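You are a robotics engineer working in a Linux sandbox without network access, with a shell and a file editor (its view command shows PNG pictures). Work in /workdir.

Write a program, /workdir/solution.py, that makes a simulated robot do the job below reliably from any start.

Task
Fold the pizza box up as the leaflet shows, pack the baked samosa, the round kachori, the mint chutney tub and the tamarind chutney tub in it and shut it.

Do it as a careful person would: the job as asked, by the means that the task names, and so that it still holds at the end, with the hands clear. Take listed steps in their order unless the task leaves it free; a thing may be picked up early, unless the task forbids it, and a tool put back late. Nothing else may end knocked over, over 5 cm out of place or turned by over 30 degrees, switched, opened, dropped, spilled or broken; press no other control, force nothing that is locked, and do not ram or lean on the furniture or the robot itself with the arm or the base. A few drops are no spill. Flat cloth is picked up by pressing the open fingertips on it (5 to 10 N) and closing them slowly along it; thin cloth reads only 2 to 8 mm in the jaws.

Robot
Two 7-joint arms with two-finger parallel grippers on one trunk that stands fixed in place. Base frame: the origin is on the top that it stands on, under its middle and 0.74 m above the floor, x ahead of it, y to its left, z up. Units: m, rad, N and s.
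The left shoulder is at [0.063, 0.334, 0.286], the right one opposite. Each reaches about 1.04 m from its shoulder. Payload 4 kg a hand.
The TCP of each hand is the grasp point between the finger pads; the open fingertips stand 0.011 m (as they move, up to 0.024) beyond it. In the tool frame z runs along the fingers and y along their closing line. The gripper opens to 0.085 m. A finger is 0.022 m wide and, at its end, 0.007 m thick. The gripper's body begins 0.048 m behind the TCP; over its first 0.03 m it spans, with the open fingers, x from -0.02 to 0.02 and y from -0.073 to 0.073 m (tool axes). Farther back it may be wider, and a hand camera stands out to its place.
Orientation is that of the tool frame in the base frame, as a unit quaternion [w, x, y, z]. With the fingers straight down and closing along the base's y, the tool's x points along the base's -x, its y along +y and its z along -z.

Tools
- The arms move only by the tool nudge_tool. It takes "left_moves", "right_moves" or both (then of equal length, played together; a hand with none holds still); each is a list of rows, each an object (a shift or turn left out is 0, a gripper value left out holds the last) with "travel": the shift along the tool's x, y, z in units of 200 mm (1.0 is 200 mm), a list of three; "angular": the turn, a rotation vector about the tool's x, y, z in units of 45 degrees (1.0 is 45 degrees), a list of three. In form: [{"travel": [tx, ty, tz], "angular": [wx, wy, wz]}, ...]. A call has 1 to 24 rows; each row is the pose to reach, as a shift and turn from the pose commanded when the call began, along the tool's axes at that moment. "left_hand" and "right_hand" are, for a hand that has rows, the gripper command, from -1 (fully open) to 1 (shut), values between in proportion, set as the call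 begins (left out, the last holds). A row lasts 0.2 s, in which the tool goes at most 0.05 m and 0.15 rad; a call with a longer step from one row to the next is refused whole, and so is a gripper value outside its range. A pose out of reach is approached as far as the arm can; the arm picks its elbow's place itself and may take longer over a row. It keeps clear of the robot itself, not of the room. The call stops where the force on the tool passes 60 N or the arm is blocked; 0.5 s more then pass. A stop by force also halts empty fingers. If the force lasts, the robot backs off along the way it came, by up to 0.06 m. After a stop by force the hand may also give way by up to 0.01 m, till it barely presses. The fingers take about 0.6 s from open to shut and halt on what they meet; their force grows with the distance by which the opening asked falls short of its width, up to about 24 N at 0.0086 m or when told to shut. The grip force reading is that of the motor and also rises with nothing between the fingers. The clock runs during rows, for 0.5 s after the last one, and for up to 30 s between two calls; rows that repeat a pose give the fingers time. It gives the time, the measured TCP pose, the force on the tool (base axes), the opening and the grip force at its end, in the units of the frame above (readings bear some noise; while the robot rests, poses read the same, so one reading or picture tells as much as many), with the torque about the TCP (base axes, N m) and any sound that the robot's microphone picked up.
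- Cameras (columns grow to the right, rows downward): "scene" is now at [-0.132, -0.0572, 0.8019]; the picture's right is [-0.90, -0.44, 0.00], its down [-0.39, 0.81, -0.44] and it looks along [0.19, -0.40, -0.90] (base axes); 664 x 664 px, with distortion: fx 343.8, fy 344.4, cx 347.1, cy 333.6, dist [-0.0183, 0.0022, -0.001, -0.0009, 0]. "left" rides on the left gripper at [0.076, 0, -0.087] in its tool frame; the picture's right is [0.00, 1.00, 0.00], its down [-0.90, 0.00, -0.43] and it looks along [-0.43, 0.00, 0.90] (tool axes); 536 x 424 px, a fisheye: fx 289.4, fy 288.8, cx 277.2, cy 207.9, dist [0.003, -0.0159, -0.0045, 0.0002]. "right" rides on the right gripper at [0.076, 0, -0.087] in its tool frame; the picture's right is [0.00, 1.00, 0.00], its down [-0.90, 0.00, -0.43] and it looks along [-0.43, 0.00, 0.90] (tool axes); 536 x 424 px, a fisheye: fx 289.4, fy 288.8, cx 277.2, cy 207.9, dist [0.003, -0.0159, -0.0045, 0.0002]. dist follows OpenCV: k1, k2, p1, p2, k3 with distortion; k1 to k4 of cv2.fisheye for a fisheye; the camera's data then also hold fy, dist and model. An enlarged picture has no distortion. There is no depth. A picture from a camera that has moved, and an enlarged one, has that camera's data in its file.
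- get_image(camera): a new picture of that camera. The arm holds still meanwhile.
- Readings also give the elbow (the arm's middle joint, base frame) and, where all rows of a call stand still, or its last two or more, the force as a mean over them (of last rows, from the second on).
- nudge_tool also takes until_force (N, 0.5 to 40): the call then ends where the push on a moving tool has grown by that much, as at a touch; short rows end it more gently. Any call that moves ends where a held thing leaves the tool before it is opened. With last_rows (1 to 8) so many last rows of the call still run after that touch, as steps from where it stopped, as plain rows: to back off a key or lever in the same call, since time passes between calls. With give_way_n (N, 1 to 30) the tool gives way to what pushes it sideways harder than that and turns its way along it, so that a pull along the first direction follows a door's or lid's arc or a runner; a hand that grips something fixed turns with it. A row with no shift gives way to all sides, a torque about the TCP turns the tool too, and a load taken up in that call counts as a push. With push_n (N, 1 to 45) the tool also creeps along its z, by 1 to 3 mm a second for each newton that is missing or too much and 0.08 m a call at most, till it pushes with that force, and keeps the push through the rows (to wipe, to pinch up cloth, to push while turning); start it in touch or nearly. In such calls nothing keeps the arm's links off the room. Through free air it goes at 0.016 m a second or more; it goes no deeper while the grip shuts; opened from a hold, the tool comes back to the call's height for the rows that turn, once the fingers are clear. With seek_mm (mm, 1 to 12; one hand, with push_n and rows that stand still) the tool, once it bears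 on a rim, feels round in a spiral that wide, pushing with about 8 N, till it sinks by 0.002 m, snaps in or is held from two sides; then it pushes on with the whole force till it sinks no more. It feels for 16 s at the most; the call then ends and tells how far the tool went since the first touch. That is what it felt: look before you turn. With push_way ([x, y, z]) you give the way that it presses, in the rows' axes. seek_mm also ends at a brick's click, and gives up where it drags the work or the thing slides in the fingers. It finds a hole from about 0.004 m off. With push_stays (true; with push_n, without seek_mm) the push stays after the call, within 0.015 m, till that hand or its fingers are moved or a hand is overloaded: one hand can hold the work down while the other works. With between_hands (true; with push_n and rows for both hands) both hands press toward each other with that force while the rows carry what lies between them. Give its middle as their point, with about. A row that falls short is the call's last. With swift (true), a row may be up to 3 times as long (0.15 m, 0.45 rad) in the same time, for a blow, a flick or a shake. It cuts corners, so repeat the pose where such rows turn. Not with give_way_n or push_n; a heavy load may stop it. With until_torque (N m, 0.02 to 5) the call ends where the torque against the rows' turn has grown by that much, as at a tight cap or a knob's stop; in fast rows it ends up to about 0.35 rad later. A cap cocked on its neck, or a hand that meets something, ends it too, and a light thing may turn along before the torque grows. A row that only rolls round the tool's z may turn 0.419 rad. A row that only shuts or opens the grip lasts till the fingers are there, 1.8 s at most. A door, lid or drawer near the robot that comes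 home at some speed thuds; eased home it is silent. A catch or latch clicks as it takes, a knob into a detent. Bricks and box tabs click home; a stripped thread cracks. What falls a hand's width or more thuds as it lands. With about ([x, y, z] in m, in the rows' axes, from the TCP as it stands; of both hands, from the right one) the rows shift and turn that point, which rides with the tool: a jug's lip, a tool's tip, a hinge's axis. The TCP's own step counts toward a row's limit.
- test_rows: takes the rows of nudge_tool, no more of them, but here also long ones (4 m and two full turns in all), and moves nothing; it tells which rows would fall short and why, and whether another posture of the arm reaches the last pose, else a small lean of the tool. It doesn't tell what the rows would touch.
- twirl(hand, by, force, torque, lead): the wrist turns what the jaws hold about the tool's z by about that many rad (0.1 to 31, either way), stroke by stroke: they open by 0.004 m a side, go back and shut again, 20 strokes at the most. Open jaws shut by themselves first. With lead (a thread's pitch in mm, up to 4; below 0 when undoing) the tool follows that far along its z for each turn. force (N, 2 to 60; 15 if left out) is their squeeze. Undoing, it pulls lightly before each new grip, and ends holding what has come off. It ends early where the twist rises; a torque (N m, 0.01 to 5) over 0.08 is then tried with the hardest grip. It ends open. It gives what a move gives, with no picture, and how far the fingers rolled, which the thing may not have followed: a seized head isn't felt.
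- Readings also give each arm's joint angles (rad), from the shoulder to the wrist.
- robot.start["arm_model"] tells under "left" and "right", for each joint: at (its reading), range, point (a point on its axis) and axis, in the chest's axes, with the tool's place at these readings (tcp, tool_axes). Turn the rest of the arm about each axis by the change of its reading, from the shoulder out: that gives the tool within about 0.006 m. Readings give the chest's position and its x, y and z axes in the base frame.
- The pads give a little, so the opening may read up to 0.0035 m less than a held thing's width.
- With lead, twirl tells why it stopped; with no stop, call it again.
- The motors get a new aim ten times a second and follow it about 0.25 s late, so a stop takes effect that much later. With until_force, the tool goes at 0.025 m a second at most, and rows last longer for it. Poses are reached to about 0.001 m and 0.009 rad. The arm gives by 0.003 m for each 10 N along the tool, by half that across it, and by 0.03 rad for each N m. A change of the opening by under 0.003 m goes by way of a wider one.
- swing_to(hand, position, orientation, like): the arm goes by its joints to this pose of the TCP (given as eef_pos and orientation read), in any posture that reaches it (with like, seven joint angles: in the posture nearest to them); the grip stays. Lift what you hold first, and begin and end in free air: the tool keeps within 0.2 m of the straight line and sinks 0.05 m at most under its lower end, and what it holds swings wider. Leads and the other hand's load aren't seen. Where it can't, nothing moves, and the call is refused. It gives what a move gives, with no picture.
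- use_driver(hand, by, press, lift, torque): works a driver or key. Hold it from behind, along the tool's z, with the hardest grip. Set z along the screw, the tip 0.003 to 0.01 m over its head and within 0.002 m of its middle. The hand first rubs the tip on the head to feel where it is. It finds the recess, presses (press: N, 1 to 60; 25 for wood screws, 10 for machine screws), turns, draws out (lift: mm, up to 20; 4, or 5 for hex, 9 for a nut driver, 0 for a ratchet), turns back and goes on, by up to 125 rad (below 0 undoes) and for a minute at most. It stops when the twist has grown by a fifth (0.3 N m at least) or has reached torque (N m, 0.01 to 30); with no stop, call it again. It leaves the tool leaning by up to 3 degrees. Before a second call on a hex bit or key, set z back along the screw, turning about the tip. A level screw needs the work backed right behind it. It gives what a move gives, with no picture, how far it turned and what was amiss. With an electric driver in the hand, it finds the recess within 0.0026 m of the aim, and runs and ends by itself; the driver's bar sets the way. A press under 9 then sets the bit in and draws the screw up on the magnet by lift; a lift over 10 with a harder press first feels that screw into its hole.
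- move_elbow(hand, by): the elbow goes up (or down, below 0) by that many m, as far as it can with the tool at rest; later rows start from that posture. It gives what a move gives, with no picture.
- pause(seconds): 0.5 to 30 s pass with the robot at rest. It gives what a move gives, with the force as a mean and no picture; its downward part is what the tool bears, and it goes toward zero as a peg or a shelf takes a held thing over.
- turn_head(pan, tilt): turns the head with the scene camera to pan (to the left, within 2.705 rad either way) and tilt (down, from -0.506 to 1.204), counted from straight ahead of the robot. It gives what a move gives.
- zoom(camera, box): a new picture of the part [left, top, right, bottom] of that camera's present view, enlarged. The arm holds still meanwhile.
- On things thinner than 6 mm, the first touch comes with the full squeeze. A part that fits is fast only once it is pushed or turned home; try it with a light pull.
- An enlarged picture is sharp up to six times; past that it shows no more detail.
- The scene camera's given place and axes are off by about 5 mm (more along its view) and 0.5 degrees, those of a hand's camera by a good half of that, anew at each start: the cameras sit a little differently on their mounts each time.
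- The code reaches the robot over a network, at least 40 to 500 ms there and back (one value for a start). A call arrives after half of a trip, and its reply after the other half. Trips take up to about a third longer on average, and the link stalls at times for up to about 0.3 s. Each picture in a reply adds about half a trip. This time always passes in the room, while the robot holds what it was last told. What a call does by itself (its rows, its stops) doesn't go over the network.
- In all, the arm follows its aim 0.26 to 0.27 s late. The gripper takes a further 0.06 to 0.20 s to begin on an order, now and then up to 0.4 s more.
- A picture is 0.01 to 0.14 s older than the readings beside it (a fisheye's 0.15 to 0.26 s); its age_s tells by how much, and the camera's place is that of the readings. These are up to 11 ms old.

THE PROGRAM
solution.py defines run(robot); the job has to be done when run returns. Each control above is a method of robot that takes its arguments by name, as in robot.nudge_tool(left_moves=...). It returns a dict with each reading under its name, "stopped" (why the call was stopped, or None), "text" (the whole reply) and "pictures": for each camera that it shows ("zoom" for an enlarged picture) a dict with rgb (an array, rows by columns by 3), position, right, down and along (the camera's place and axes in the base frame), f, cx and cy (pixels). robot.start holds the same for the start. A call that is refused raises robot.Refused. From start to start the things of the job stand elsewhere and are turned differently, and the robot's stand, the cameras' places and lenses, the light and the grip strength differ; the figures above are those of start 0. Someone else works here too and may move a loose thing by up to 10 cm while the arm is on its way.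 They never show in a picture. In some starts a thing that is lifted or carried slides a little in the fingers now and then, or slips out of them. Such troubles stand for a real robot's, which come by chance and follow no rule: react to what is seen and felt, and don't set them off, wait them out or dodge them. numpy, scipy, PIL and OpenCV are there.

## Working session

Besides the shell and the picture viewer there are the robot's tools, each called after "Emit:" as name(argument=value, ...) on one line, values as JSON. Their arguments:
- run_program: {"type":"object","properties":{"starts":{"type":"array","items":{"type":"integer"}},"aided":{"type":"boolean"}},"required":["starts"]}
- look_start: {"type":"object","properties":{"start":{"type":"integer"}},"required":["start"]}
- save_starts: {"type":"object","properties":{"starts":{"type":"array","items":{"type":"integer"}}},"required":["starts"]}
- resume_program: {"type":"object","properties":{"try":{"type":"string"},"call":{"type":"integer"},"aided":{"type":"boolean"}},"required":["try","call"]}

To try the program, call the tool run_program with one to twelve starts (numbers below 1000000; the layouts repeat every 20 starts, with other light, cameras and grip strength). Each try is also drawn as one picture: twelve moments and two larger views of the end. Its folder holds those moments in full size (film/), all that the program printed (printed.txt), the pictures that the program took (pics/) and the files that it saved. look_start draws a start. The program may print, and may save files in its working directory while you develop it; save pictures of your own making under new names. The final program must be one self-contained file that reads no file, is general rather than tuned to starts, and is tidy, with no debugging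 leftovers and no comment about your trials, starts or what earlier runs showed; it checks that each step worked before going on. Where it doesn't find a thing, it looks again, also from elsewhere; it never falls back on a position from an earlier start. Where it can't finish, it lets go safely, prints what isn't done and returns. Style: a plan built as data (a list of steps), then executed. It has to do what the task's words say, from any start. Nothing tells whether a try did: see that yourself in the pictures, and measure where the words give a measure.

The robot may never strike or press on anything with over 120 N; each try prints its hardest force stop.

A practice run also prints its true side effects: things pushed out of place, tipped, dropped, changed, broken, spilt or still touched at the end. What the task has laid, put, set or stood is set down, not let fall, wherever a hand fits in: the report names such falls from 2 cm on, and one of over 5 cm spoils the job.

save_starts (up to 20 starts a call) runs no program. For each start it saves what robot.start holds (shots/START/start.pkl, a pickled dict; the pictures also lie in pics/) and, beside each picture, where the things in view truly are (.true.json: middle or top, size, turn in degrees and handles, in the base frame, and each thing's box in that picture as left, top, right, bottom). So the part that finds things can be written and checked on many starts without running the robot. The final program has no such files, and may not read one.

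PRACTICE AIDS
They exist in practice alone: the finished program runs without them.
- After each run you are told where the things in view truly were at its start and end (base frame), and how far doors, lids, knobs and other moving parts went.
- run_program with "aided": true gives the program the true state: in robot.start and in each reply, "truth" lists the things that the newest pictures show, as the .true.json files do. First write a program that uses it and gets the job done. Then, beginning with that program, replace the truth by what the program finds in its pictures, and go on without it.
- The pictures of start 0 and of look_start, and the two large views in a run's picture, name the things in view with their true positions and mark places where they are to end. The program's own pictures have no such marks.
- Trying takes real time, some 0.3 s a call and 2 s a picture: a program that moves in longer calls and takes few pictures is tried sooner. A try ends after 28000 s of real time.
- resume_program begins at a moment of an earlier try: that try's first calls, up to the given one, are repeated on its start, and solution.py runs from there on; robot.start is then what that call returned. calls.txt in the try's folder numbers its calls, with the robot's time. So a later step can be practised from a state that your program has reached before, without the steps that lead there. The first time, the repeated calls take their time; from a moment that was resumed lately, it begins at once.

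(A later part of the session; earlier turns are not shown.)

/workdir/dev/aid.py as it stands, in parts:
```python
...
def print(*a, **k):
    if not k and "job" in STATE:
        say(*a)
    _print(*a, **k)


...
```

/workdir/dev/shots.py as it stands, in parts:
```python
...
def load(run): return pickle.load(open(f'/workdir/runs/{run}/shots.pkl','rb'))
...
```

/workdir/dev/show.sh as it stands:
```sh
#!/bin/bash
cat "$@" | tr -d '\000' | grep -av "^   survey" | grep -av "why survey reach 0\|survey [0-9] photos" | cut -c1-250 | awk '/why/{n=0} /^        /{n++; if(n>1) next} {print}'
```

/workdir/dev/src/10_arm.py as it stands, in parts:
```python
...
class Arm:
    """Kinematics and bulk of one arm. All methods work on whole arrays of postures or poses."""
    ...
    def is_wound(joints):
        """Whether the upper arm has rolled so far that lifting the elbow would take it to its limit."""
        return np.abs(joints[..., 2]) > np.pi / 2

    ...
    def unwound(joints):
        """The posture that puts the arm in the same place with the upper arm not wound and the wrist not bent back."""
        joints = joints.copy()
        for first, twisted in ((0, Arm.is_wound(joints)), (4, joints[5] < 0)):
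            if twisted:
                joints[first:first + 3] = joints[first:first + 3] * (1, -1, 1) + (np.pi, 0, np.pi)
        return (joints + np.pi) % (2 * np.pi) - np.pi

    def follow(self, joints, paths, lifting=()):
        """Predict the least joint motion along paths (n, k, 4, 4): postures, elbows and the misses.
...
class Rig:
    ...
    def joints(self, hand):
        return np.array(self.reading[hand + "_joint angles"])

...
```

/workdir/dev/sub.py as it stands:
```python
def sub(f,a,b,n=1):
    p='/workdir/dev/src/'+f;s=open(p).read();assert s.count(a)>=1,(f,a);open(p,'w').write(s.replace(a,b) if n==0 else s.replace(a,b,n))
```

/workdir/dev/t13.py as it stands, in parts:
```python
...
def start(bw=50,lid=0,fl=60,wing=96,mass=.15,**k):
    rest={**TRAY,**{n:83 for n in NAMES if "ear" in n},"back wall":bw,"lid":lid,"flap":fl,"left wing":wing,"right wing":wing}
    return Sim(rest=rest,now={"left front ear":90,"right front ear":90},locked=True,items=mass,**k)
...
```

```bash
cd /workdir/dev; cat src/30_photo.py src/40_scene.py
```

```text
# ---------------------------------------------------------------- pictures

def circle(count):
    angles = np.linspace(0, 360, count, endpoint=False)
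    return np.c_[cos(angles), sin(angles)]


def nudged(values):
    """The pose that six small numbers stand for: a shift and a rotation vector."""
    return frame(turn_of(values[3:]), values[:3])


def paint(mask, polygons):
    for corners in polygons:
        cv2.fillPoly(mask, [np.round(np.clip(corners, -2000, 2000) * 8).astype(np.int32)], 1, shift=3)
    return mask


class Photo:
    """A picture with its geometry. Its colours are told by how they differ from the counter's grey."""

    def __init__(self, picture, camera, robot, fix):
        self.camera, self.fix, self.rgb = camera, fix, picture["rgb"]
        self.mount = frame(np.array([picture[axis] for axis in ("right", "down", "along")]).T, picture["position"])
        self.focal, self.centre = np.array([picture["f"], picture["fy"]]), np.array([picture["cx"], picture["cy"]])
        self.bend, self.fisheye = picture["dist"], picture["model"] == "fisheye"
        self.open = ~self.cover(robot + (0, 0, 0, 0.005))

    def project(self, points, fix=None):
        seen, k = place(inv(self.mount @ nudged(self.fix if fix is None else fix)), points), self.bend
        if self.fisheye:
            angle = np.arctan2(norm(seen[..., :2], axis=-1), seen[..., 2])
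            scale = angle * np.polyval(np.r_[k[::-1], 1], np.minimum(angle, 1.3) ** 2)
            return self.centre + self.focal * unit(seen[..., :2]) * scale[..., None]
        flat = seen[..., :2] / np.maximum(seen[..., 2:], 1e-3)
        square = np.minimum((flat ** 2).sum(-1, keepdims=True), 3)
        slant = np.array([k[3], k[2]])
        scale = np.polyval([k[4], k[1], k[0], 1], square) + 2 * np.clip(flat @ slant, -0.01, 0.01)[..., None]
        return self.centre + self.focal * (flat * scale + slant * square)

    def cover(self, balls):
        """The pixels that these balls cover."""
        rays = balls[:, :3] - self.mount[:3, 3]
        ratio = balls[:, 3] / norm(rays, axis=1)
        ahead = (ratio < 0.8) & (unit(rays) @ self.mount[:3, 2] > 0.2)
        rays, spread = unit(rays[ahead]), np.tan(np.arcsin(ratio[ahead]))
        across = unit(np.cross(rays, self.mount[:3, 1]))
        rims = rays[:, None] + spread[:, None, None] * circle(14) @ np.stack([across, np.cross(rays, across)], 1)
        return paint(np.zeros(self.rgb.shape[:2], np.uint8), self.project(self.mount[:3, 3] + rims)) > 0

    def sample(self, layer, pixels):
        """The layer's values at these pixels; 0 outside the picture."""
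        spots = np.clip(pixels, -9, 9999).astype(np.float32).reshape(-1, 2)
        rows = np.resize(spots, (len(spots) // 1024 + 1, 1024, 2))
        values = cv2.remap(np.asarray(layer, np.float32), rows, None, cv2.INTER_LINEAR)
        return values.reshape((-1,) + layer.shape[2:])[:len(spots)].reshape(pixels.shape[:-1] + layer.shape[2:])

    def at(self, points, *layers):
        pixels = self.project(points)
        return [self.sample(getattr(self, layer), pixels) for layer in layers]

    def develop(self, grey):
        """Work out the colour layers, given the counter's colour in this camera."""
        colours = (self.rgb + np.float32(4)) / np.float32(grey + 4)
        self.chroma, self.glare = colours @ np.float32([1, 0, -1]), self.rgb[..., 0] > 252
        red, green, blue = np.log(cv2.GaussianBlur(colours, (0, 0), 0.8)).transpose(2, 0, 1)
        self.warmth, self.green, self.light = red - blue, green - (red + blue) / 2, (red + green + blue) / 3
        self.open &= self.light > -1.5
        neutral = self.open & (np.abs(self.green) < 0.07) & (self.warmth > -0.07)
        self.counter = neutral & (self.warmth < 0.045) & (np.abs(self.light + 0.15) < 0.5)
        self.dull = neutral & (self.warmth < 0.22) & (self.light < 0.25)
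        self.plain = self.open & (self.warmth < 0.22) & ~(self.glare & (self.green > 0.06))
        self.card = self.open & ~self.plain & (self.warmth < 1.0) & (np.abs(self.green - 0.15 * self.warmth) < 0.08)
        self.pastry = self.open & (self.warmth > 0.66) & (np.abs(self.green - 0.2 * self.warmth) < 0.11)
        self.evidence = self.card.astype(np.int8) - self.plain
        return self


# ---------------------------------------------------------------- fitting the box to pictures

def rim_of(outline, spacing):
    """Points round an outline (x, y, 0), and the direction of the outline at each."""
    points, tangents = [], []
    for start, end in zip(outline, np.roll(outline, -1, 0)):
        count = int(np.ceil(norm(end - start) / spacing))
        points += [np.r_[start + (end - start) * i / count, 0] for i in range(count)]
        tangents += [np.r_[unit(end - start), 0]] * count
    return np.array(points), np.array(tangents)


DOUBT = 60                       # pixels by which an unlikely outcome has to fit better to be believed
BORDERS = [rim_of(panel.outline, 0.03)[0] for panel in PANELS.values()]
RIMS = [rim_of(panel.outline, 0.006) for panel in PANELS.values()]
RIM_PANEL = np.concatenate([[i] * len(points) for i, (points, _) in enumerate(RIMS)])
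RIM_POINT, RIM_TANGENT = map(np.concatenate, zip(*RIMS))


def on_panels(box, panels, points):
    poses = np.array(list(box.panels().values()))[panels]
    return np.einsum("nij,...nj->...ni", poses[:, :3, :3], points) + poses[:, :3, 3]


def silhouette(photo, box, faces=(0,)):
    corners = [place(pose, border + (0, 0, z)) for pose, border in zip(box.panels().values(), BORDERS) for z in faces]
    polygons = np.split(photo.project(np.concatenate(corners)), np.cumsum([len(c) for c in corners])[:-1])
    return paint(np.zeros(photo.rgb.shape[:2], np.uint8), polygons)


def overlap(photos, box):
    """Pixels of card less pixels of background that the box would cover."""
    return sum(int((silhouette(photo, box) * photo.evidence).sum()) for photo in photos)


def find_edges(photo, box, reach):
    """Match the box's outline with edges within reach pixels of it.

    Returns the matched points (panel, place on it), their pixels and normals, and how many were sought.
    """
    sides = RIM_POINT + RIM_TANGENT * 0.002 + np.array([[(0, 0, -CARD / 2)], [(0, 0, CARD / 2)]])
    faces = photo.project(on_panels(box, RIM_PANEL, sides))
    along = unit(photo.project(on_panels(box, RIM_PANEL, sides[0] + RIM_TANGENT * 0.001)) - faces[0])
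    normals = np.r_[along[:, ::-1] * (1, -1), along[:, ::-1] * (-1, 1)]
    index = np.tile(np.arange(len(along)), 2)
    face = np.argmax((faces[:, index] * normals).sum(-1), axis=0)
    pixels, covered = faces[face, index], silhouette(photo, box, (-CARD / 2, CARD / 2))
    outer = np.flatnonzero((photo.sample(covered, pixels + normals * np.array([[[2.0]], [[5.0]]])).max(0) < 0.3)
                           & (photo.sample(photo.open, pixels + normals * np.array([[[-3.0]], [[4.0]]])).min(0) > 0.9))
    steps = np.arange(-reach - 1, reach + 1.1, 0.5)
    lines = pixels[outer, None] + normals[outer, None] * steps[:, None]
    out = normals[outer, None]
    drop = photo.sample(photo.chroma, lines - out) - photo.sample(photo.chroma, lines + out)
    valid = (photo.sample(photo.card, lines - 2 * out) > 0.5) & (photo.sample(photo.plain, lines + 3 * out) > 0.5)
    best = np.argmax(np.where(valid, drop, 0)[:, 2:-2], axis=1) + 2
    rows = np.arange(len(outer))
    near = np.maximum(drop[rows[:, None], best[:, None] + np.arange(-2, 3)], 1e-6) ** 2
    offset = steps[best] + near @ np.arange(-1, 1.1, 0.5) / near.sum(1)
    good = valid[rows, best] & (drop[rows, best] > 0.04)
    hits = outer[good]
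    return (RIM_PANEL[index[hits]], sides[face[hits], index[hits]],
            pixels[hits] + normals[hits] * offset[good, None], normals[hits], len(outer))


def refine(photos, box, loose, calibrate=False):
    """Fit the box's place and the loose creases (name: doubt in degrees) to its outline in the photos.

    With calibrate, the cameras' mounts are fitted as well.
    """
    fixes = {photo.camera: photo.fix for photo in photos} if calibrate else {}
    doubts = np.r_[0.05, 0.05, 20, list(loose.values()), ([0.003] * 3 + [0.005] * 3) * len(fixes)]

    def unpack(values):
        values = values * doubts
        angles = {name: box.angles[name] + change for name, change in zip(loose, values[3:])}
        mounts = dict(zip(fixes, values[3 + len(loose):].reshape(-1, 6)))
        return Box(box.pose @ shift(*values[:2]) @ rz(values[2]), {**box.angles, **angles}), mounts

    def misfit(values, matches):
        trial, mounts = unpack(values)
        misses = [((photo.project(on_panels(trial, panels, points), mounts.get(photo.camera)) - pixels) * normals).sum(1)
                  for photo, (panels, points, pixels, normals, _) in zip(photos, matches)]
        return np.concatenate(misses)

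    values = np.zeros(len(doubts))
    for reach, slack in ((10, 3), (6, 1.5), (3, 0.7)):
        matches = [find_edges(photo, unpack(values)[0], reach) for photo in photos]
        for _ in range(3):
            misses = misfit(values, matches)
            slopes = np.array([misfit(values + step, matches) - misses for step in 1e-3 * np.eye(len(values))]) / 1e-3
            weighted = slopes / (1 + (misses / slack) ** 2)
            values = values - np.linalg.solve(weighted @ slopes.T + np.eye(len(values)), weighted @ misses + values)
        for camera, mount in unpack(values)[1].items():
            fixes[camera][:] = mount
    return unpack(values)[0]


def agreement(photos, box, reach=3):
    """The share of the box's outline that the photos show where it should be."""
    matches = [find_edges(photo, box, reach) for photo in photos]
    return sum(len(match[0]) for match in matches) / max(sum(match[-1] for match in matches), 1)


def slide_to_fit(photos, box, stride, creases=()):
    """Shift, turn and fold the box, in ever smaller strides, to where it covers the most card."""
    best = overlap(photos, box)
    while stride > 0.003:
        trials = []
        for s in (stride, -stride):
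            swivel = shift(y=0.08) @ rz(300 * s) @ shift(y=-0.08)
            trials += [Box(box.pose @ move, box.angles) for move in (shift(x=s), shift(y=s), swivel)]
            trials += [box.folded({name: max(0, box.angles[name] + 500 * s)}) for name in creases]
        scores = [overlap(photos, trial) for trial in trials]
        if max(scores) > best:
            best, box = max(scores), trials[np.argmax(scores)]
        else:
            stride /= 2
    return box


def fit_box(photos, box, outcomes=({},)):
    """The box as the photos show it, starting from each of the outcomes (the first is the likeliest)."""
    def swinging(state):
        return ["back wall", "lid"] if 3 < state.angles["back wall"] + state.angles["lid"] < 170 else []

    states = [box.folded(outcome) for outcome in outcomes]
    likeliest = max(states, key=lambda state: overlap(photos, state))
    stride = 0.012 if agreement(photos, likeliest, 6) > 0.6 else 0.048
    placed = slide_to_fit(photos, likeliest, stride, swinging(likeliest))
    fits = []
    for outcome in outcomes:
        state = placed.folded(outcome)
        state = slide_to_fit(photos, state, 0.012, swinging(state))
        loose = {name: 6 if name in outcome or name in LID_STRIP else 3
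                 for name, angle in state.angles.items() if angle not in (0, 90)}
        fits.append(refine(photos, state, loose))
    return max(fits, key=lambda fit: overlap(photos, fit) + DOUBT * (fit is fits[0]))


def has_moved(photo, box, hidden):
    """Whether the photo shows background where the box should be, apart from what the hidden balls cover."""
    inside = ndimage.binary_erosion(silhouette(photo, box), iterations=14, border_value=1) & photo.open & ~photo.cover(hidden)
    return (inside & photo.plain).sum() > 300 + 0.01 * inside.sum()


# ---------------------------------------------------------------- the snacks

Snack = namedtuple("Snack", "radius height")
SNACKS = {"baked samosa": Snack(0.034, 0.026), "round kachori": Snack(0.028, 0.027),
          "mint chutney tub": Snack(0.024, 0.032), "tamarind chutney tub": Snack(0.024, 0.032)}
Sighting = namedtuple("Sighting", "name quality pose")
FINE = 0.0015


def level_grid(middle, half, step, z):
    offsets = np.arange(-half, half + step / 2, step)
    return np.stack(np.meshgrid(middle[0] + offsets, middle[1] + offsets, [z], indexing="ij"), -1)[:, :, 0]


def ring_mean(layer, inner, outer):
    radius = norm(level_grid((0, 0), FINE * np.ceil(outer / FINE), FINE, 0), axis=-1)
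    ring = (radius >= inner) & (radius <= outer)
    return cv2.filter2D(layer, -1, np.float32(ring / ring.sum()))


def spot_tubs(photo, middle, half):
    """A tub shows a white rim round a green or a dark red top."""
    grid = level_grid(middle, half, FINE, SNACKS["mint chutney tub"].height)
    light, warmth, green, seen = photo.at(grid, "light", "warmth", "green", "open")
    white = np.clip(light, -0.3, 1) - np.abs(warmth) - np.abs(green)
    score = ring_mean(white, 0.020, 0.023) - np.maximum(ring_mean(white, 0.027, 0.031), ring_mean(white, 0.006, 0.016))
    score *= ring_mean(seen, 0, 0.024) > 0.8
    for i, j in np.argwhere((score == ndimage.maximum_filter(score, 21)) & (score > 0.26)):
        top = norm(grid - grid[i, j], axis=-1) < 0.016
        greenness, redness = np.median(green[top]), np.median(warmth[top])
        for name, fits in (("mint chutney tub", greenness > max(0.22, redness)),
                           ("tamarind chutney tub", -0.27 < greenness < 0 and redness > 0.13)):
            if fits:
                yield Sighting(name, min(score[i, j] / 0.5, 1), shift(*grid[i, j, :2]))


def spot_pastries(photo, middle, half):
    """A pastry is an orange patch of the right size, round or three-cornered; a corner lies along its x."""
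    grid = level_grid(middle, half, FINE, 0.012)
    pastry, light, warmth, green, glare, seen = photo.at(grid, "pastry", "light", "warmth", "green", "glare", "open")
    labels, _ = ndimage.label(ndimage.binary_fill_holes(ndimage.binary_opening(pastry > 0.5, iterations=3)))
    cut = ndimage.binary_dilation(seen < 0.5, iterations=2, border_value=1)
    for label in np.flatnonzero(np.abs(np.bincount(labels.ravel()) * FINE ** 2 - 0.0021) < 0.0009):
        patch = labels == label
        centre = grid[patch].mean(0)
        spokes = (grid[patch] - centre) @ (1, 1j, 0)
        oval, corners = [(spokes ** n).sum() / (np.abs(spokes) ** n).sum() for n in (2, 3)]
        crust = patch & (glare <= np.percentile(glare[patch], 20))
        hue = np.median(green[crust] / warmth[crust].clip(0.1))
        pitted = light[patch][np.abs(spokes) < 0.008].min(initial=9) < np.median(light[patch]) - 0.45
        if cut[patch].any() or pitted or abs(oval) > 0.3 or np.abs(spokes).max() > 0.043 or np.median(warmth[crust]) < 0.72:
            continue
        name, hues = ("baked samosa", (0.05, 0.22)) if abs(corners) > 0.17 else ("round kachori", (0.12, 0.29))
        if hues[0] < hue < hues[1]:
            yield Sighting(name, 1 - abs(oval), shift(*centre[:2]) @ rz(np.degrees(np.angle(corners)) / 3))


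def spot_snacks(photos, middle=None, half=0.33):
    """The pose of each snack that the photos agree on, taken from the photo that shows it best."""
    sightings = []
    for photo in photos:
        eye = photo.mount[:3, 3]
        window = eye + photo.mount[:3, 2] * eye[2] * 0.7 if middle is None else middle
        for sighting in itertools.chain(spot_tubs(photo, window, half), spot_pastries(photo, window, half)):
            trust = unit(eye - sighting.pose[:3, 3])[2] ** 2 * (1 if photo.camera in HANDS else 0.3)
            sightings.append(sighting._replace(quality=sighting.quality * trust))

    def support(one):
        return one.quality + sum(other.quality for other in sightings
                                 if other.name == one.name and norm(other.pose[:2, 3] - one.pose[:2, 3]) < 0.025)

    return {sighting.name: sighting.pose for sighting in sorted(sightings, key=support)}


# ---------------------------------------------------------------- the room

CELL, TALLEST = 0.01, 0.28        # the map's grain, and the height above which nothing stands on the counter
GROUND = level_grid((0.2, -0.05), 1.15, CELL, 0)[45:-45]


def grey_of(photos, points):
    """The counter's colour: the coolest one that is common at these points."""
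    colours = np.concatenate([rgb[seen > 0.99] for rgb, seen in (photo.at(points, "rgb", "open") for photo in photos)])
    warmth = np.log((colours[:, 0] + 4) / (colours[:, 2] + 4))
    return np.median(colours[np.abs(warmth - np.percentile(warmth, 22)) < 0.03], axis=0)


class Scene:
    """What is known of the counter and of the things on it."""

    def __init__(self):
        self.box, self.snacks = Box(shift(z=-1)), {}
        self.bare = np.zeros(GROUND.shape[:2], bool)
        self.heights = np.zeros(GROUND.shape[:2])
        self.field = np.ones(GROUND.shape[:2] + (2,))
        self.to_wall, self.wall, self.edge = np.zeros(3), 1.0, -1.0

    def find_counter(self, photos):
        """The counter is a grey strip with the wall along one side and the floor beyond the other."""
        views = np.array([photo.at(GROUND, "counter", "plain", "light", "open") for photo in photos])
        self.bare = ndimage.binary_opening(views[:, 0].max(0) > 0.9, iterations=2)
        near = norm(GROUND, axis=-1) < 0.97
        border = near & ndimage.binary_dilation(ndimage.binary_opening((views[:, 1].max(0) > 0.9) & ~self.bare, iterations=2), iterations=2)
        slopes = np.stack(np.gradient(ndimage.gaussian_filter(np.float32(self.bare), 1)), -1)[border]
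        strips = []
        for across in np.c_[circle(720)[:360], np.zeros(360)]:
            rise = np.bincount(np.int32((GROUND[border] @ across + 1) / CELL), (slopes @ across[:2]) ** 3, 200)
            rise = ndimage.gaussian_filter1d(rise, 1)
            gains = np.tril(np.triu(rise[:, None] - rise, 60), 80)
            low, high = np.unravel_index(np.argmax(gains), gains.shape)
            strips.append((gains.max(), across, (low + 0.5) * CELL - 1, (high + 0.5) * CELL - 1))
        _, across, low, high = max(strips, key=lambda strip: strip[0])
        light = np.where(views[:, 3] > 0.99, views[:, 2], np.nan)
        beyond = [np.nanmedian(light[:, near & (np.abs(GROUND @ across - at) < 0.1)]) for at in (low - 0.15, high + 0.15)]
        self.to_wall, self.wall, self.edge = (across, high, low) if beyond[1] > beyond[0] else (-across, -low, -high)
        self.bare &= (GROUND @ self.to_wall > self.edge) & (GROUND @ self.to_wall < self.wall)

    def find_blank(self, photos):
        """The flat box is the largest patch of card. Tells whether it was found."""
        card = np.max([photo.at(GROUND, "card")[0] for photo in photos], axis=0) > 0.5
        labels, _ = ndimage.label(ndimage.binary_opening(card & ~self.bare, iterations=6))
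        if not labels.any():
            return False
        points = GROUND[labels == np.argmax(np.bincount(labels.ravel())[1:]) + 1]
        axis = np.linalg.svd(points - points.mean(0), full_matrices=False)[2][0]
        middle = shift(*points.mean(0)) @ rz(np.degrees(np.arctan2(axis[1], axis[0])))
        trials = [slide_to_fit(photos, Box(middle @ rz(turn) @ shift(y=-0.08)), 0.03) for turn in (90, -90)]
        box = refine(photos, max(trials, key=lambda trial: overlap(photos, trial)), {}, calibrate=True)
        if agreement(photos, box) > 0.7:
            self.box = box
        return self.box is box

    def is_packed(self, name):
        return self.box.angles["inner wall"] > 75 and np.abs((inv(self.box.pose) @ self.snacks[name])[:2, 3]).max() < 0.075

    def snack_balls(self):
        return np.array([np.r_[pose[:2, 3], 0.016, 0.042] for pose in self.snacks.values()])

    def move_box(self, box):
        """Note the box's new place. What is packed goes with it."""
        self.snacks.update({name: box.pose @ inv(self.box.pose) @ pose for name, pose in self.snacks.items() if self.is_packed(name)})
        self.box = box

    def move_snacks(self, sightings, lost=None):
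        """Take over the sightings that are near the known places and not of another snack. Returns those."""
        def near(pose, name, distance):
            return norm(pose[:2, 3] - self.snacks[name][:2, 3]) < distance

        believed = {name: pose for name, pose in sightings.items() if (name == lost or near(pose, name, 0.13))
                    and not any(near(pose, other, 0.03) for other in SNACKS if other not in sightings)}
        self.snacks.update(believed)
        return believed

    def carve(self, photos):
        """Map what else stands on the counter: space is empty where a camera sees through it."""
        levels = np.arange(0, TALLEST + CELL, CELL)
        seen, empty = np.zeros((2, len(levels)) + self.bare.shape, bool)
        for photo in photos:
            blank = ndimage.binary_dilation(silhouette(photo, self.box), iterations=4)
            counter = photo.counter | (blank & (photo.card | photo.dull)) | (photo.cover(self.snack_balls()) & photo.open)
            layers = np.float32(np.dstack([ndimage.binary_opening(clear, iterations=2) for clear in (counter, counter | photo.dull)] + [photo.open]))
            eye = photo.mount[:3, 3]
            for level, z in enumerate(levels):
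                to_counter, to_floor, in_view = photo.sample(layers, photo.project(GROUND + (0, 0, z))).transpose(2, 0, 1)
                off_the_edge = self.inland(eye + (GROUND - eye) * eye[2] / (eye[2] - z)) < 2 * CELL
                empty[level] |= (to_counter > 0.5) | (off_the_edge & (to_floor > 0.5))
                seen[level] |= in_view > 0.99
        heights = CELL * np.cumprod(seen & ~empty, axis=0).sum(0) * (self.inland(GROUND) > 2 * CELL)
        self.fill(ndimage.grey_closing(ndimage.grey_opening(heights, 2), 3))

    def fill(self, heights):
        self.heights = heights = heights * (norm(GROUND, axis=-1) > 0.085)
        self.field = ndimage.distance_transform_edt(np.arange(0, 0.45, CELL) >= heights[..., None], CELL) - CELL

    def inland(self, points):
        """How far points lie inside the counter's edge."""
        return points @ self.to_wall - self.edge

    def clutter(self, points):
        """How far points are from the wall and from the mapped things."""
        cells = np.moveaxis((points - GROUND[0, 0]) / CELL, -1, 0)
        return np.minimum(ndimage.map_coordinates(self.field, cells, order=1, mode="nearest"),
                          self.wall - points @ self.to_wall)

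    def distance(self, points, skip=()):
        """How far points are from everything but the box, the counter and the snacks to skip."""
        nearest = self.clutter(points)
        for name, pose in self.snacks.items():
            if name not in skip:
                aside = norm(points[..., :2] - pose[:2, 3], axis=-1) - SNACKS[name].radius
                over = points[..., 2] - SNACKS[name].height - pose[2, 3]
                nearest = np.minimum(nearest, np.hypot(aside.clip(0), over.clip(0)) + np.maximum(aside, over).clip(None, 0))
        return nearest
```

```bash
cd /workdir/dev; cat aid.py; cat x.sh; python3 -c "
import pickle;s=pickle.load(open('/workdir/shots/0/start.pkl','rb'));print(s['arm_model']['left']['range'])"
```

```text
# ---------------------------------------------------------------- development only
import time, pickle, traceback
np.set_printoptions(precision=3, suppress=True, linewidth=220)
SHORT = {"left lid wing": "left wing", "right lid wing": "right wing", "lid flap": "flap"}
TRUTH, STATE, PICS = {}, {"stop": None}, []


def absorb(reply):
    for thing in reply.get("truth") or []:
        TRUTH[thing["name"]] = thing


def true_box():
    b = TRUTH["pizza box"]
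    return Box(shift(*b["centre"][:2]) @ rz(b["yaw"]),
               {SHORT.get(n[10:], n[10:]): t["now"] for n, t in TRUTH.items() if n.startswith("pizza box ") and "now" in t})


def brief(name):
    return "".join(word[0] for word in name.split())


def angles_text(box):
    return " ".join(f"{brief(n)}={a:.0f}" for n, a in box.angles.items() if abs(a) > 1.5)


def log(*a):
    with open("log.txt", "a") as f:
        print(*a, file=f)


def say(*a):
    rig = STATE["job"].rig
    text = f"[{rig.reading['time_s']:.0f}s] " + " ".join(map(str, a))
    log("##", text)
    with open("story.txt", "a") as f:
        print(text, file=f)


def xy(pose):
    return f"({pose[0,3]:.3f},{pose[1,3]:.3f},{heading(pose):.0f})"


def wrapm(cls, name):
    def deco(fn):
        inner = getattr(cls, name)
        setattr(cls, name, lambda self, *a, **k: fn(self, inner, *a, **k))
    return deco


@wrapm(Rig, "call")
def _(self, inner, tool, **k):
    t0 = time.time()
    r = inner(self, tool, **k)
    hand = k.get("hand") or ("left" if "left_moves" in k else "right")
    B = STATE["job"].box.pose if "job" in STATE else np.eye(4)
    B = shift(*B[:2, 3]) @ rz(heading(B))
    p = inv(B) @ self.pose(hand)
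    log(f"{self.reading['time_s']:.1f} rt{time.time()-t0:.1f} {tool[:6]} {hand[0]} n{len(k.get(hand+'_moves',[]))} {k.get('until_force','')}{k.get('by','')}",
        "tip", (1000 * place(p, (0, 0, tip_length(self.opening(hand))))).round(1), "F", (B[:3, :3].T @ self.force(hand)).round(1),
        "O", (B[:3, :3].T @ self.force(OTHER[hand])).round(1), "w", self.opening(hand), self.reading[hand + "_finger_force"], "q", self.joints(hand).round(2), (r or "")[:70])
    extra = [l for l in self.reading["text"].splitlines() if not l.startswith(("left_", "right_", "time_s", "chest", "head"))]
    extra = [l for l in extra if "joints allow" not in l]
    if extra:
        log("      ", " / ".join(extra)[:300])
    if r and "as was asked" not in r:
        say("STOP", tool, hand, r[:90])
    return r


def picture(self, camera):
    reply = self.robot.get_image(camera=camera)
    absorb(reply)
    STATE["pics"] = STATE.get("pics", 0) + 1
    log("picture", STATE["pics"], camera)
    return reply["pictures"][camera]


Rig.picture = picture
_photo_init = Photo.__init__


def photo_init(self, picture, camera, robot, fix):
    _photo_init(self, picture, camera, robot, fix)
    PICS.append(dict(picture=dict(picture, rgb=cv2.imencode(".png", picture["rgb"])[1]), camera=camera, robot=robot, fix=fix.copy(), truth=dict(TRUTH), n=STATE.get("pics")))


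Photo.__init__ = photo_init


def compare(job, tag):
    text = f"{tag} {xy(job.box.pose)} {angles_text(job.box)}"
    if "pizza box" in TRUTH:
        t = true_box()
        off = inv(job.box.pose) @ t.pose
        text += f"\n        TRUE off {(off[:2,3]*1000).round(1)} {heading(off):.1f} tilt {TRUTH['pizza box']['tilt']} {angles_text(t)}"
        errs = {brief(n): (1000 * norm(p[:2, 3] - TRUTH[n]["centre"][:2])).round() for n, p in job.scene.snacks.items() if n in TRUTH}
        text += "".join(f" {n}:{e:.0f}mm" for n, e in errs.items() if e > 5)
    say(text)


_fit_box = fit_box


def fit_box(photos, box, outcomes=({},)):
    t0 = time.process_time()
    fit = _fit_box(photos, box, outcomes)
    STATE["fit"] = f"agree {agreement(photos, fit):.2f} cpu {time.process_time()-t0:.1f} pics {STATE['pics']}"
    STATE.setdefault("looks", []).append(dict(n=STATE["pics"], pose=box.pose, angles=box.angles, outcomes=outcomes, fit=(fit.pose, fit.angles)))
    if agreement(photos, fit) <= 0.5:
        say("poor fit", STATE["fit"], angles_text(fit))
    return fit


@wrapm(Observer, "look")
def _(self, inner, *a):
    inner(self, *a)
    compare(self, "  look " + STATE["fit"])


@wrapm(Observer, "survey")
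def _(self, inner):
    inner(self)
    compare(self, "survey")
    say("snacks", {brief(n): xy(p) for n, p in self.scene.snacks.items()}, "edge", round(self.scene.edge, 3), self.scene.to_wall)


@wrapm(Observer, "calibrate")
def _(self, inner):
    n = STATE["pics"]
    inner(self)
    compare(self, f"calibrate {STATE['pics']-n} pics")


@wrapm(Scheduler, "schedule")
def _(self, inner, todo):
    t0 = time.process_time()
    visits = inner(self, todo)
    say(f"schedule cpu {time.process_time()-t0:.0f}:", " | ".join(f"{len(v.legs)} legs {xy(v.pose)} " + ",".join(brief(s.name) for s in v.steps) for v in visits))
    return visits


@wrapm(Job, "slide")
def _(self, inner, goal):
    say("slide to", xy(goal))
    inner(self, goal)


@wrapm(Job, "transfer")
def _(self, inner, name, goal):
    say("transfer", name, xy(self.scene.snacks[name]), "to", xy(goal))
    inner(self, name, goal)
    say("  set down", xy(self.scene.snacks[name]), "true", TRUTH.get(name, {}).get("centre"), TRUTH.get(name, {}).get("tilt"))


@wrapm(Job, "team_up")
def _(self, inner, fold):
    t0 = time.process_time()
    r = inner(self, fold)
    say("fold", fold.name, "worker", r[0].hand, r[0].style, f"{r[0].score:.3f}", "holder", r[1].style, f"{r[1].score:.3f}", f"cpu {time.process_time()-t0:.1f}")
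    return r


class Enough(Exception):
    pass


@wrapm(Job, "fold")
def _(self, inner, step):
    if STATE["stop"] and STATE["stop"](self, step):
        raise Enough
    try:
        inner(self, step)
    finally:
        if self.rig.heard:
            say("  heard", self.rig.heard)


_print = print


def print(*a, **k):
    if not k and "job" in STATE:
        say(*a)
    _print(*a, **k)


ARM_MODEL = {'left': {'at': [0.47909, 0.54873, 1.05086, 1.37811, -0.47194, 1.47952, -2.59391], 'range': [[-3.05433, 3.05433], [-2.19911, 2.19911], [-3.05433, 3.05433], [0.03491, 2.53073], [-3.05433, 3.05433], [-2.04204, 2.04204], [-3.05433, 3.05433]], 'point': [[0.06, 0.33, -0.1283], [0.0625, 0.3348, 0.0], [0.1628, 0.2899, 0.1795], [0.2629, 0.2343, 0.3562], [0.4429, 0.3373, 0.3343], [0.5331, 0.3921, 0.3247], [0.5332, 0.3919, 0.1572]], 'axis': [[0.0, 0.0, -1.0], [0.4609, 0.8875, 0.0], [0.4628, -0.2404, 0.8532], [-0.4282, 0.7822, 0.4526], [0.8504, 0.5182, -0.0909], [-0.5203, 0.854, -0.0002], [0.0004, 0.0, -1.0]], 'slides': [False, False, False, False, False, False, False], 'tcp': [0.5333, 0.3919, 0.0152], 'tool_axes': [[-1.0, 0.0004, -0.0004], [0.0004, 1.0, 0.0], [0.0004, 0.0, -1.0]]}, 'right': {'at': [0.74613, 0.37001, -0.05742, 1.53135, 0.02147, 1.24058, 2.3349], 'range': [[-3.05433, 3.05433], [-2.19911, 2.19911], [-3.05433, 3.05433], [0.03491, 2.53073], [-3.05433, 3.05433], [-2.04204, 2.04204], [-3.05433, 3.05433]], 'point': [[0.06, -0.33, -0.1283], [0.0636, -0.3339, 0.0], [0.1238, -0.287, 0.1962], [0.1751, -0.2309, 0.3925], [0.307, -0.0841, 0.3251], [0.3762, -0.0116, 0.2908], [0.3761, -0.0114, 0.1233]], 'axis': [[0.0, 0.0, 1.0], [-0.6788, 0.7343, 0.0], [-0.2655, -0.2454, -0.9323], [-0.7169, 0.6969, 0.0207], [-0.6546, -0.6831, 0.324], [-0.7219, 0.692, 0.0003], [0.0001, -0.0004, 1.0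]], 'slides': [False, False, False, False, False, False, False], 'tcp': [0.3761, -0.0114, -0.0188], 'tool_axes': [[-1.0, 0.0002, 0.0001], [0.0002, 1.0, 0.0004], [-0.0001, 0.0004, -1.0]]}}


@wrapm(Job, "__init__")
def _(self, inner, robot):
    robot.start.setdefault("arm_model", ARM_MODEL)
    absorb(robot.start)
    inner(self, robot)
    STATE["job"] = self


_run = run


def save():
    job = STATE["job"]
    pickle.dump(dict(pics=PICS, looks=STATE.get("looks"), greys=job.greys, fixes=job.fixes, heights=job.scene.heights, arm_model=job.rig.robot.start["arm_model"],
                     counter=(job.scene.to_wall, job.scene.wall, job.scene.edge)), open("data.pkl", "wb"))


def run(robot):
    try:
        _run(robot)
    except Enough:
        say("enough")
    except Exception:
        say(traceback.format_exc())
        _print(traceback.format_exc()[-600:])
    finally:
        say("cpu total %.0f" % time.process_time(), "MB", __import__("resource").getrusage(0).ru_maxrss // 1024)
        save()
#!/bin/bash
# dev/x.sh files... : experiment build
cd /workdir; cat dev/src/[0-9]*.py "$@" > solution.py; python3 -m py_compile solution.py
[[-3.05433, 3.05433], [-2.19911, 2.19911], [-3.05433, 3.05433], [0.03491, 2.53073], [-3.05433, 3.05433], [-2.04204, 2.04204], [-3.05433, 3.05433]]
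```

```bash
cd /workdir/dev; cat > /tmp/ed.py <<'EOF'
from sub import sub
sub('10_arm.py', '''        joints = joints.copy()
        for first, twisted in ((0, Arm.is_wound(joints)), (4, joints[5] < 0)):
            if twisted:
                joints[first:first + 3] = joints[first:first + 3] * (1, -1, 1) + (np.pi, 0, np.pi)
        return (joints + np.pi) % (2 * np.pi) - np.pi
''', '''        joints = joints.copy()
        for first, twisted in ((0, abs(joints[2]) > 1.75), (4, joints[5] < 0)):
            twin = (joints[first:first + 3] * (1, -1, 1) + (0, np.pi, 0)) % (2 * np.pi) - np.pi
            if twisted and np.abs(twin).max() < 2.7:
                joints[first:first + 3] = twin
        return joints
''')
EOF
PYTHONPATH=. python3 /tmp/ed.py; cd /workdir; dev/x.sh dev/aid.py; cd dev; export OMP_NUM_THREADS=1; (timeout 400 python3 -u fake.py 1 > /tmp/f1.txt 2>&1 &) ; timeout 400 python3 -u fake.py 3 > /tmp/f2.txt 2>&1; sleep 5; ./show.sh /tmp/f1.txt | tail -40; ./show.sh /tmp/f2.txt | tail -40
```

```text
start 1
The box is folded, packed and shut.
   time 834 calls 302 lifts 34 pics 78 cpu 50
start 3
The box is folded, packed and shut.
     ! ('survey/fold right side', 'arms in make>go') 0.009
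     ! ('survey/fold right back ear', 'room left clutter 0 ball 29 in fold>travel') -0.017
     ! ('survey/fold right wing/stand_back right', 'far in run') -0.601
   time 897 calls 313 lifts 31 pics 74 cpu 56
```

Emit:
run_program(starts=[121,122,123,128,120,131,126,134,124,130], aided=true)

```text
start 121: the program ran to its end; ended at 2021 s after 864 calls; force stops 0; side effects: none; picture: runs/043_start121/film.png
truly, at the start (base frame, m): pizza box middle [0.2, -0.533, 0.002], turned -168.0 degrees; baked samosa middle [0.17, -0.098, 0.013], turned 115.0 degrees; pizza box inside top [0.2, -0.534, 0.003], turned -168.0 degrees; round kachori middle [0.019, -0.104, 0.014], turned -154.0 degrees; mint chutney tub middle [0.116, -0.201, 0.016], turned -94.0 degrees; tamarind chutney tub middle [0.283, -0.161, 0.016], turned -174.0 degrees; pizza box left side middle [0.314, -0.509, 0.002], turned to 0.0 degrees (shut 90.0, open 0.0); pizza box left back ear middle [0.339, -0.628, 0.002], turned to 0.0 degrees (shut 90.0, open 0.0); rose kulfi cone middle [0.19, 0.04, 0.056], turned 90.0 degrees; pizza box left front ear middle [0.29, -0.389, 0.002], turned to -0.0 degrees (shut 90.0, open 0.0); pizza box left lid wing middle [0.353, -0.749, 0.002], turned to 0.0 degrees (shut 90.0, open 0.0); pizza box back wall middle [0.224, -0.652, 0.002], turned to -0.0 degrees (shut 90.0, open 0.0); mango kulfi cone middle [0.19, 0.105, 0.056], turned 90.0 degrees; pink cone lid middle [0.295, 0.125, 0.01], turned 90.0 degrees; pizza box front wall middle [0.175, -0.413, 0.002], turned to -0.0 degrees (shut 90.0, open 0.0); pizza box lid middle [0.248, -0.767, 0.002], turned to 0.0 degrees (shut 90.0, open 0.0)
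truly, at the end (base frame, m): pizza box middle [0.274, -0.276, 0.002], turned -11.0 degrees; baked samosa middle [0.234, -0.237, 0.016], turned 63.0 degrees; pizza box inside top [0.274, -0.274, 0.003], turned -11.0 degrees; round kachori middle [0.305, -0.325, 0.017], turned 17.0 degrees; mint chutney tub middle [0.318, -0.252, 0.019], turned -104.0 degrees; tamarind chutney tub middle [0.234, -0.308, 0.019], turned -95.0 degrees; pizza box inner wall middle [0.254, -0.379, 0.053], turned to 61.2 degrees (shut 90.0, open 0.0); pizza box right lid wing middle [0.401, -0.061, 0.051], turned to 100.8 degrees (shut 90.0, open 0.0); pizza box left lid wing middle [0.237, -0.029, 0.051], turned to 100.6 degrees (shut 90.0, open 0.0); pizza box lid middle [0.319, -0.044, 0.031], turned to 4.5 degrees (shut 90.0, open 0.0); pizza box left back ear middle [0.229, -0.175, 0.027], turned to 96.4 degrees (shut 90.0, open 0.0); pizza box right back ear middle [0.353, -0.201, 0.027], turned to 99.0 degrees (shut 90.0, open 0.0); pizza box wall top middle [0.249, -0.403, 0.043], turned to 54.8 degrees (shut 90.0, open 0.0); pizza box back wall middle [0.297, -0.156, 0.005], turned to 8.8 degrees (shut 90.0, open 0.0); pizza box lid flap middle [0.338, 0.051, 0.071], turned to 54.5 degrees (shut 90.0, open 0.0); pizza box left front ear middle [0.194, -0.357, 0.027], turned to 86.5 degrees (shut 90.0, open 0.0)
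truly, parts that move: pizza box left side turns from 90 (shut) to 0 (open) degrees: 0 at the start, 0 to 161.1 on the way, 89.4 at the end; pizza box left back ear turns from 90 (shut) to 0 (open) degrees: 0 at the start, -78.9 to 163.9 on the way, 96.4 at the end; pizza box left front ear turns from 90 (shut) to 0 (open) degrees: -0 at the start, -78.8 to 156.7 on the way, 86.5 at the end; pizza box left lid wing turns from 90 (shut) to 0 (open) degrees: 0 at the start, 0 to 172 on the way, 100.6 at the end; pizza box back wall turns from 90 (shut) to 0 (open) degrees: -0 at the start, -0.3 to 29.5 on the way, 8.8 at the end; pizza box front wall turns from 90 (shut) to 0 (open) degrees: -0 at the start, -0 to 90.5 on the way, 48.2 at the end; pizza box lid turns from 90 (shut) to 0 (open) degrees: 0 at the start, -0.2 to 32.4 on the way, 4.5 at the end; pizza box inner wall turns from 90 (shut) to 0 (open) degrees: 0 at the start, 0 to 106.5 on the way, 61.2 at the end
Setback: the front wall did not stay folded
Setback: the flap did not stay folded
Setback: the panel's edge was not felt
Setback: the flap did not stay folded
Setback: its edge slipped off the finger
Setback: the flap did not stay folded
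Setback: the flap did not stay folded
Setback: the panel's edge was not felt
Setback: the flap did not stay folded
Setback: the panel's edge was not felt
Setback: the flap did not stay folded
Setback: the panel's edge was not felt
Setback: the flap did not stay folded
Setback: the box is not where it was
Setback: the lid did not stay folded
Setback: no hand can slide the box
Setback: no hand can slide the box
Setback: no hand can slide the box
Setback: no hand can slide the box
Setback: no hand can slide the box
Setback: no hand can slide the box
Setback: no hand can slide the box
Setback: no hand can slide the box
Setback: no hand can slide the box
Setback: no hand can slide the box
Setback: no hand can slide the box
Stopped: no hand can slide the box. Not done: fold the lid

start 122: the program ran to its end; ended at 2509 s after 1119 calls; force stops 16, the hardest at 75 N; side effects: none; picture: runs/043_start122/film.png
truly, at the start (base frame, m): pizza box middle [0.243, -0.358, 0.002], turned 167.0 degrees; baked samosa middle [0.271, 0.038, 0.013], turned 5.0 degrees; pizza box inside top [0.243, -0.36, 0.003], turned 167.0 degrees; round kachori middle [0.348, 0.154, 0.014], turned -44.0 degrees; mint chutney tub middle [0.146, 0.121, 0.016], turned 84.0 degrees; tamarind chutney tub middle [0.184, -0.106, 0.016], turned 110.0 degrees; pizza box left back ear middle [0.331, -0.503, 0.002], turned to 0.0 degrees (shut 90.0, open 0.0); pizza box left side middle [0.358, -0.384, 0.002], turned to 0.0 degrees (shut 90.0, open 0.0); pizza box inner wall middle [0.283, -0.183, 0.002], turned to 0.0 degrees (shut 90.0, open 0.0); pizza box left lid wing middle [0.294, -0.619, 0.002], turned to 0.0 degrees (shut 90.0, open 0.0); pizza box wall top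 middle [0.277, -0.211, 0.002], turned to -0.0 degrees (shut 90.0, open 0.0); pizza box back wall middle [0.216, -0.478, 0.002], turned to -0.0 degrees (shut 90.0, open 0.0); rose kulfi cone middle [0.19, 0.24, 0.056], turned 90.0 degrees; pizza box left front ear middle [0.384, -0.265, 0.002], turned to -0.0 degrees (shut 90.0, open 0.0); pizza box front wall middle [0.27, -0.239, 0.002], turned to -0.0 degrees (shut 90.0, open 0.0); pizza box lid middle [0.191, -0.592, 0.002], turned to 0.0 degrees (shut 90.0, open 0.0)
truly, at the end (base frame, m): pizza box middle [0.321, 0.033, 0.002], turned 141.0 degrees; baked samosa middle [0.375, 0.579, 0.013], turned -61.0 degrees; pizza box inside top [0.319, 0.032, 0.003], turned 141.0 degrees; round kachori middle [0.069, 0.182, 0.014], turned -50.0 degrees; mint chutney tub middle [0.146, 0.121, 0.016], turned 84.0 degrees; tamarind chutney tub middle [0.25, -0.51, 0.016], turned 66.0 degrees; pizza box inner wall middle [0.387, 0.114, 0.059], turned to 46.5 degrees (shut 90.0, open 0.0); pizza box wall top middle [0.402, 0.132, 0.044], turned to 55.0 degrees (shut 90.0, open 0.0); pizza box right front ear middle [0.333, 0.145, 0.026], turned to 88.6 degrees (shut 90.0, open 0.0); pizza box left back ear middle [0.307, -0.083, 0.027], turned to 80.0 degrees (shut 90.0, open 0.0); pizza box right side middle [0.251, 0.091, 0.027], turned to 91.9 degrees (shut 90.0, open 0.0); pizza box front wall middle [0.392, 0.12, 0.021], turned to 50.2 degrees (shut 90.0, open 0.0); rose kulfi cone middle [0.19, 0.24, 0.056], turned 90.0 degrees; pizza box left side middle [0.391, -0.025, 0.027], turned to 90.8 degrees (shut 90.0, open 0.0); pizza box left front ear middle [0.428, 0.066, 0.027], turned to 87.9 degrees (shut 90.0,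 open 0.0); pizza box back wall middle [0.243, -0.061, 0.002], turned to 0.1 degrees (shut 90.0, open 0.0)
truly, parts that move: pizza box left back ear turns from 90 (shut) to 0 (open) degrees: 0 at the start, -78.9 to 157.7 on the way, 80 at the end; pizza box left side turns from 90 (shut) to 0 (open) degrees: 0 at the start, 0 to 161.6 on the way, 90.8 at the end; pizza box inner wall turns from 90 (shut) to 0 (open) degrees: 0 at the start, 0 to 82.7 on the way, 46.5 at the end; pizza box left lid wing turns from 90 (shut) to 0 (open) degrees: 0 at the start, 0 to 0 on the way, 0 at the end; pizza box wall top turns from 90 (shut) to 0 (open) degrees: -0 at the start, -0 to 97.7 on the way, 55 at the end; pizza box back wall turns from 90 (shut) to 0 (open) degrees: -0 at the start, -0.3 to 0.5 on the way, 0.1 at the end; pizza box left front ear turns from 90 (shut) to 0 (open) degrees: -0 at the start, -78.9 to 155.5 on the way, 87.9 at the end; pizza box front wall turns from 90 (shut) to 0 (open) degrees: -0 at the start, -0 to 90.5 on the way, 50.2 at the end
rom after the stop); the commanded pose is now the measured one
Setback: the front wall did not stay folded
Setback: the left hand did not arrive: stopped in row 3 (left hand): the force on the tool passed its limit at 72 N (the readings are from after the stop); the commanded pose is now the measured one
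Setback: the front wall did not stay folded
Setback: the right hand did not arrive: stopped in row 5 (right hand): the force on the tool passed its limit at 67 N (the readings are from after the stop); the commanded pose is now the measured one
Setback: the front wall did not stay folded
Setback: the left hand did not arrive: stopped in row 3 (left hand): the force on the tool passed its limit at 75 N (the readings are from after the stop); the commanded pose is now the measured one
Setback: the front wall did not stay folded
Setback: the left hand did not arrive: stopped in row 3 (left hand): the force on the tool passed its limit at 64 N (the readings are from after the stop); the commanded pose is now the measured one
Setback: the front wall did not stay folded
Setback: the right hand did not arrive: stopped in row 5 (right hand): the force on the tool passed its limit at 64 N (the readings are from after the stop); the commanded pose is now the measured one
Setback: the front wall did not stay folded
Setback: the left hand did not arrive: stopped in row 3 (left hand): the force on the tool passed its limit at 73 N (the readings are from after the stop); the commanded pose is now the measured one
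Setback: the front wall did not stay folded
Setback: the right hand did not arrive: stopped in row 4 (right hand): the force on the tool passed its limit at 62 N (the readings are from after the stop); the commanded pose is now the measured one
Setback: the front wall did not stay folded
Setback: the right hand did not arrive: stopped in row 5 (right hand): the force on the tool passed its limit at 68 N (the readings are from after the stop); the commanded pose is now the measured one
Setback: the front wall did not stay folded
Setback: the mint chutney tub is not where it was seen
Setback: the mint chutney tub is not where it was seen
Stopped: the mint chutney tub is not where it was seen. Not done: fold the front wall, fold the left back ear, fold the right back ear, fold the back wall, fold the left wing, fold the right wing, fold the flap, pack the baked samosa, pack the round kachori, pack the mint chutney tub, pack the tamarind chutney tub, fold the lid

start 123: the program ran to its end; ended at 2526 s after 1190 calls; force stops 0; side effects: none; picture: runs/043_start123/film.png
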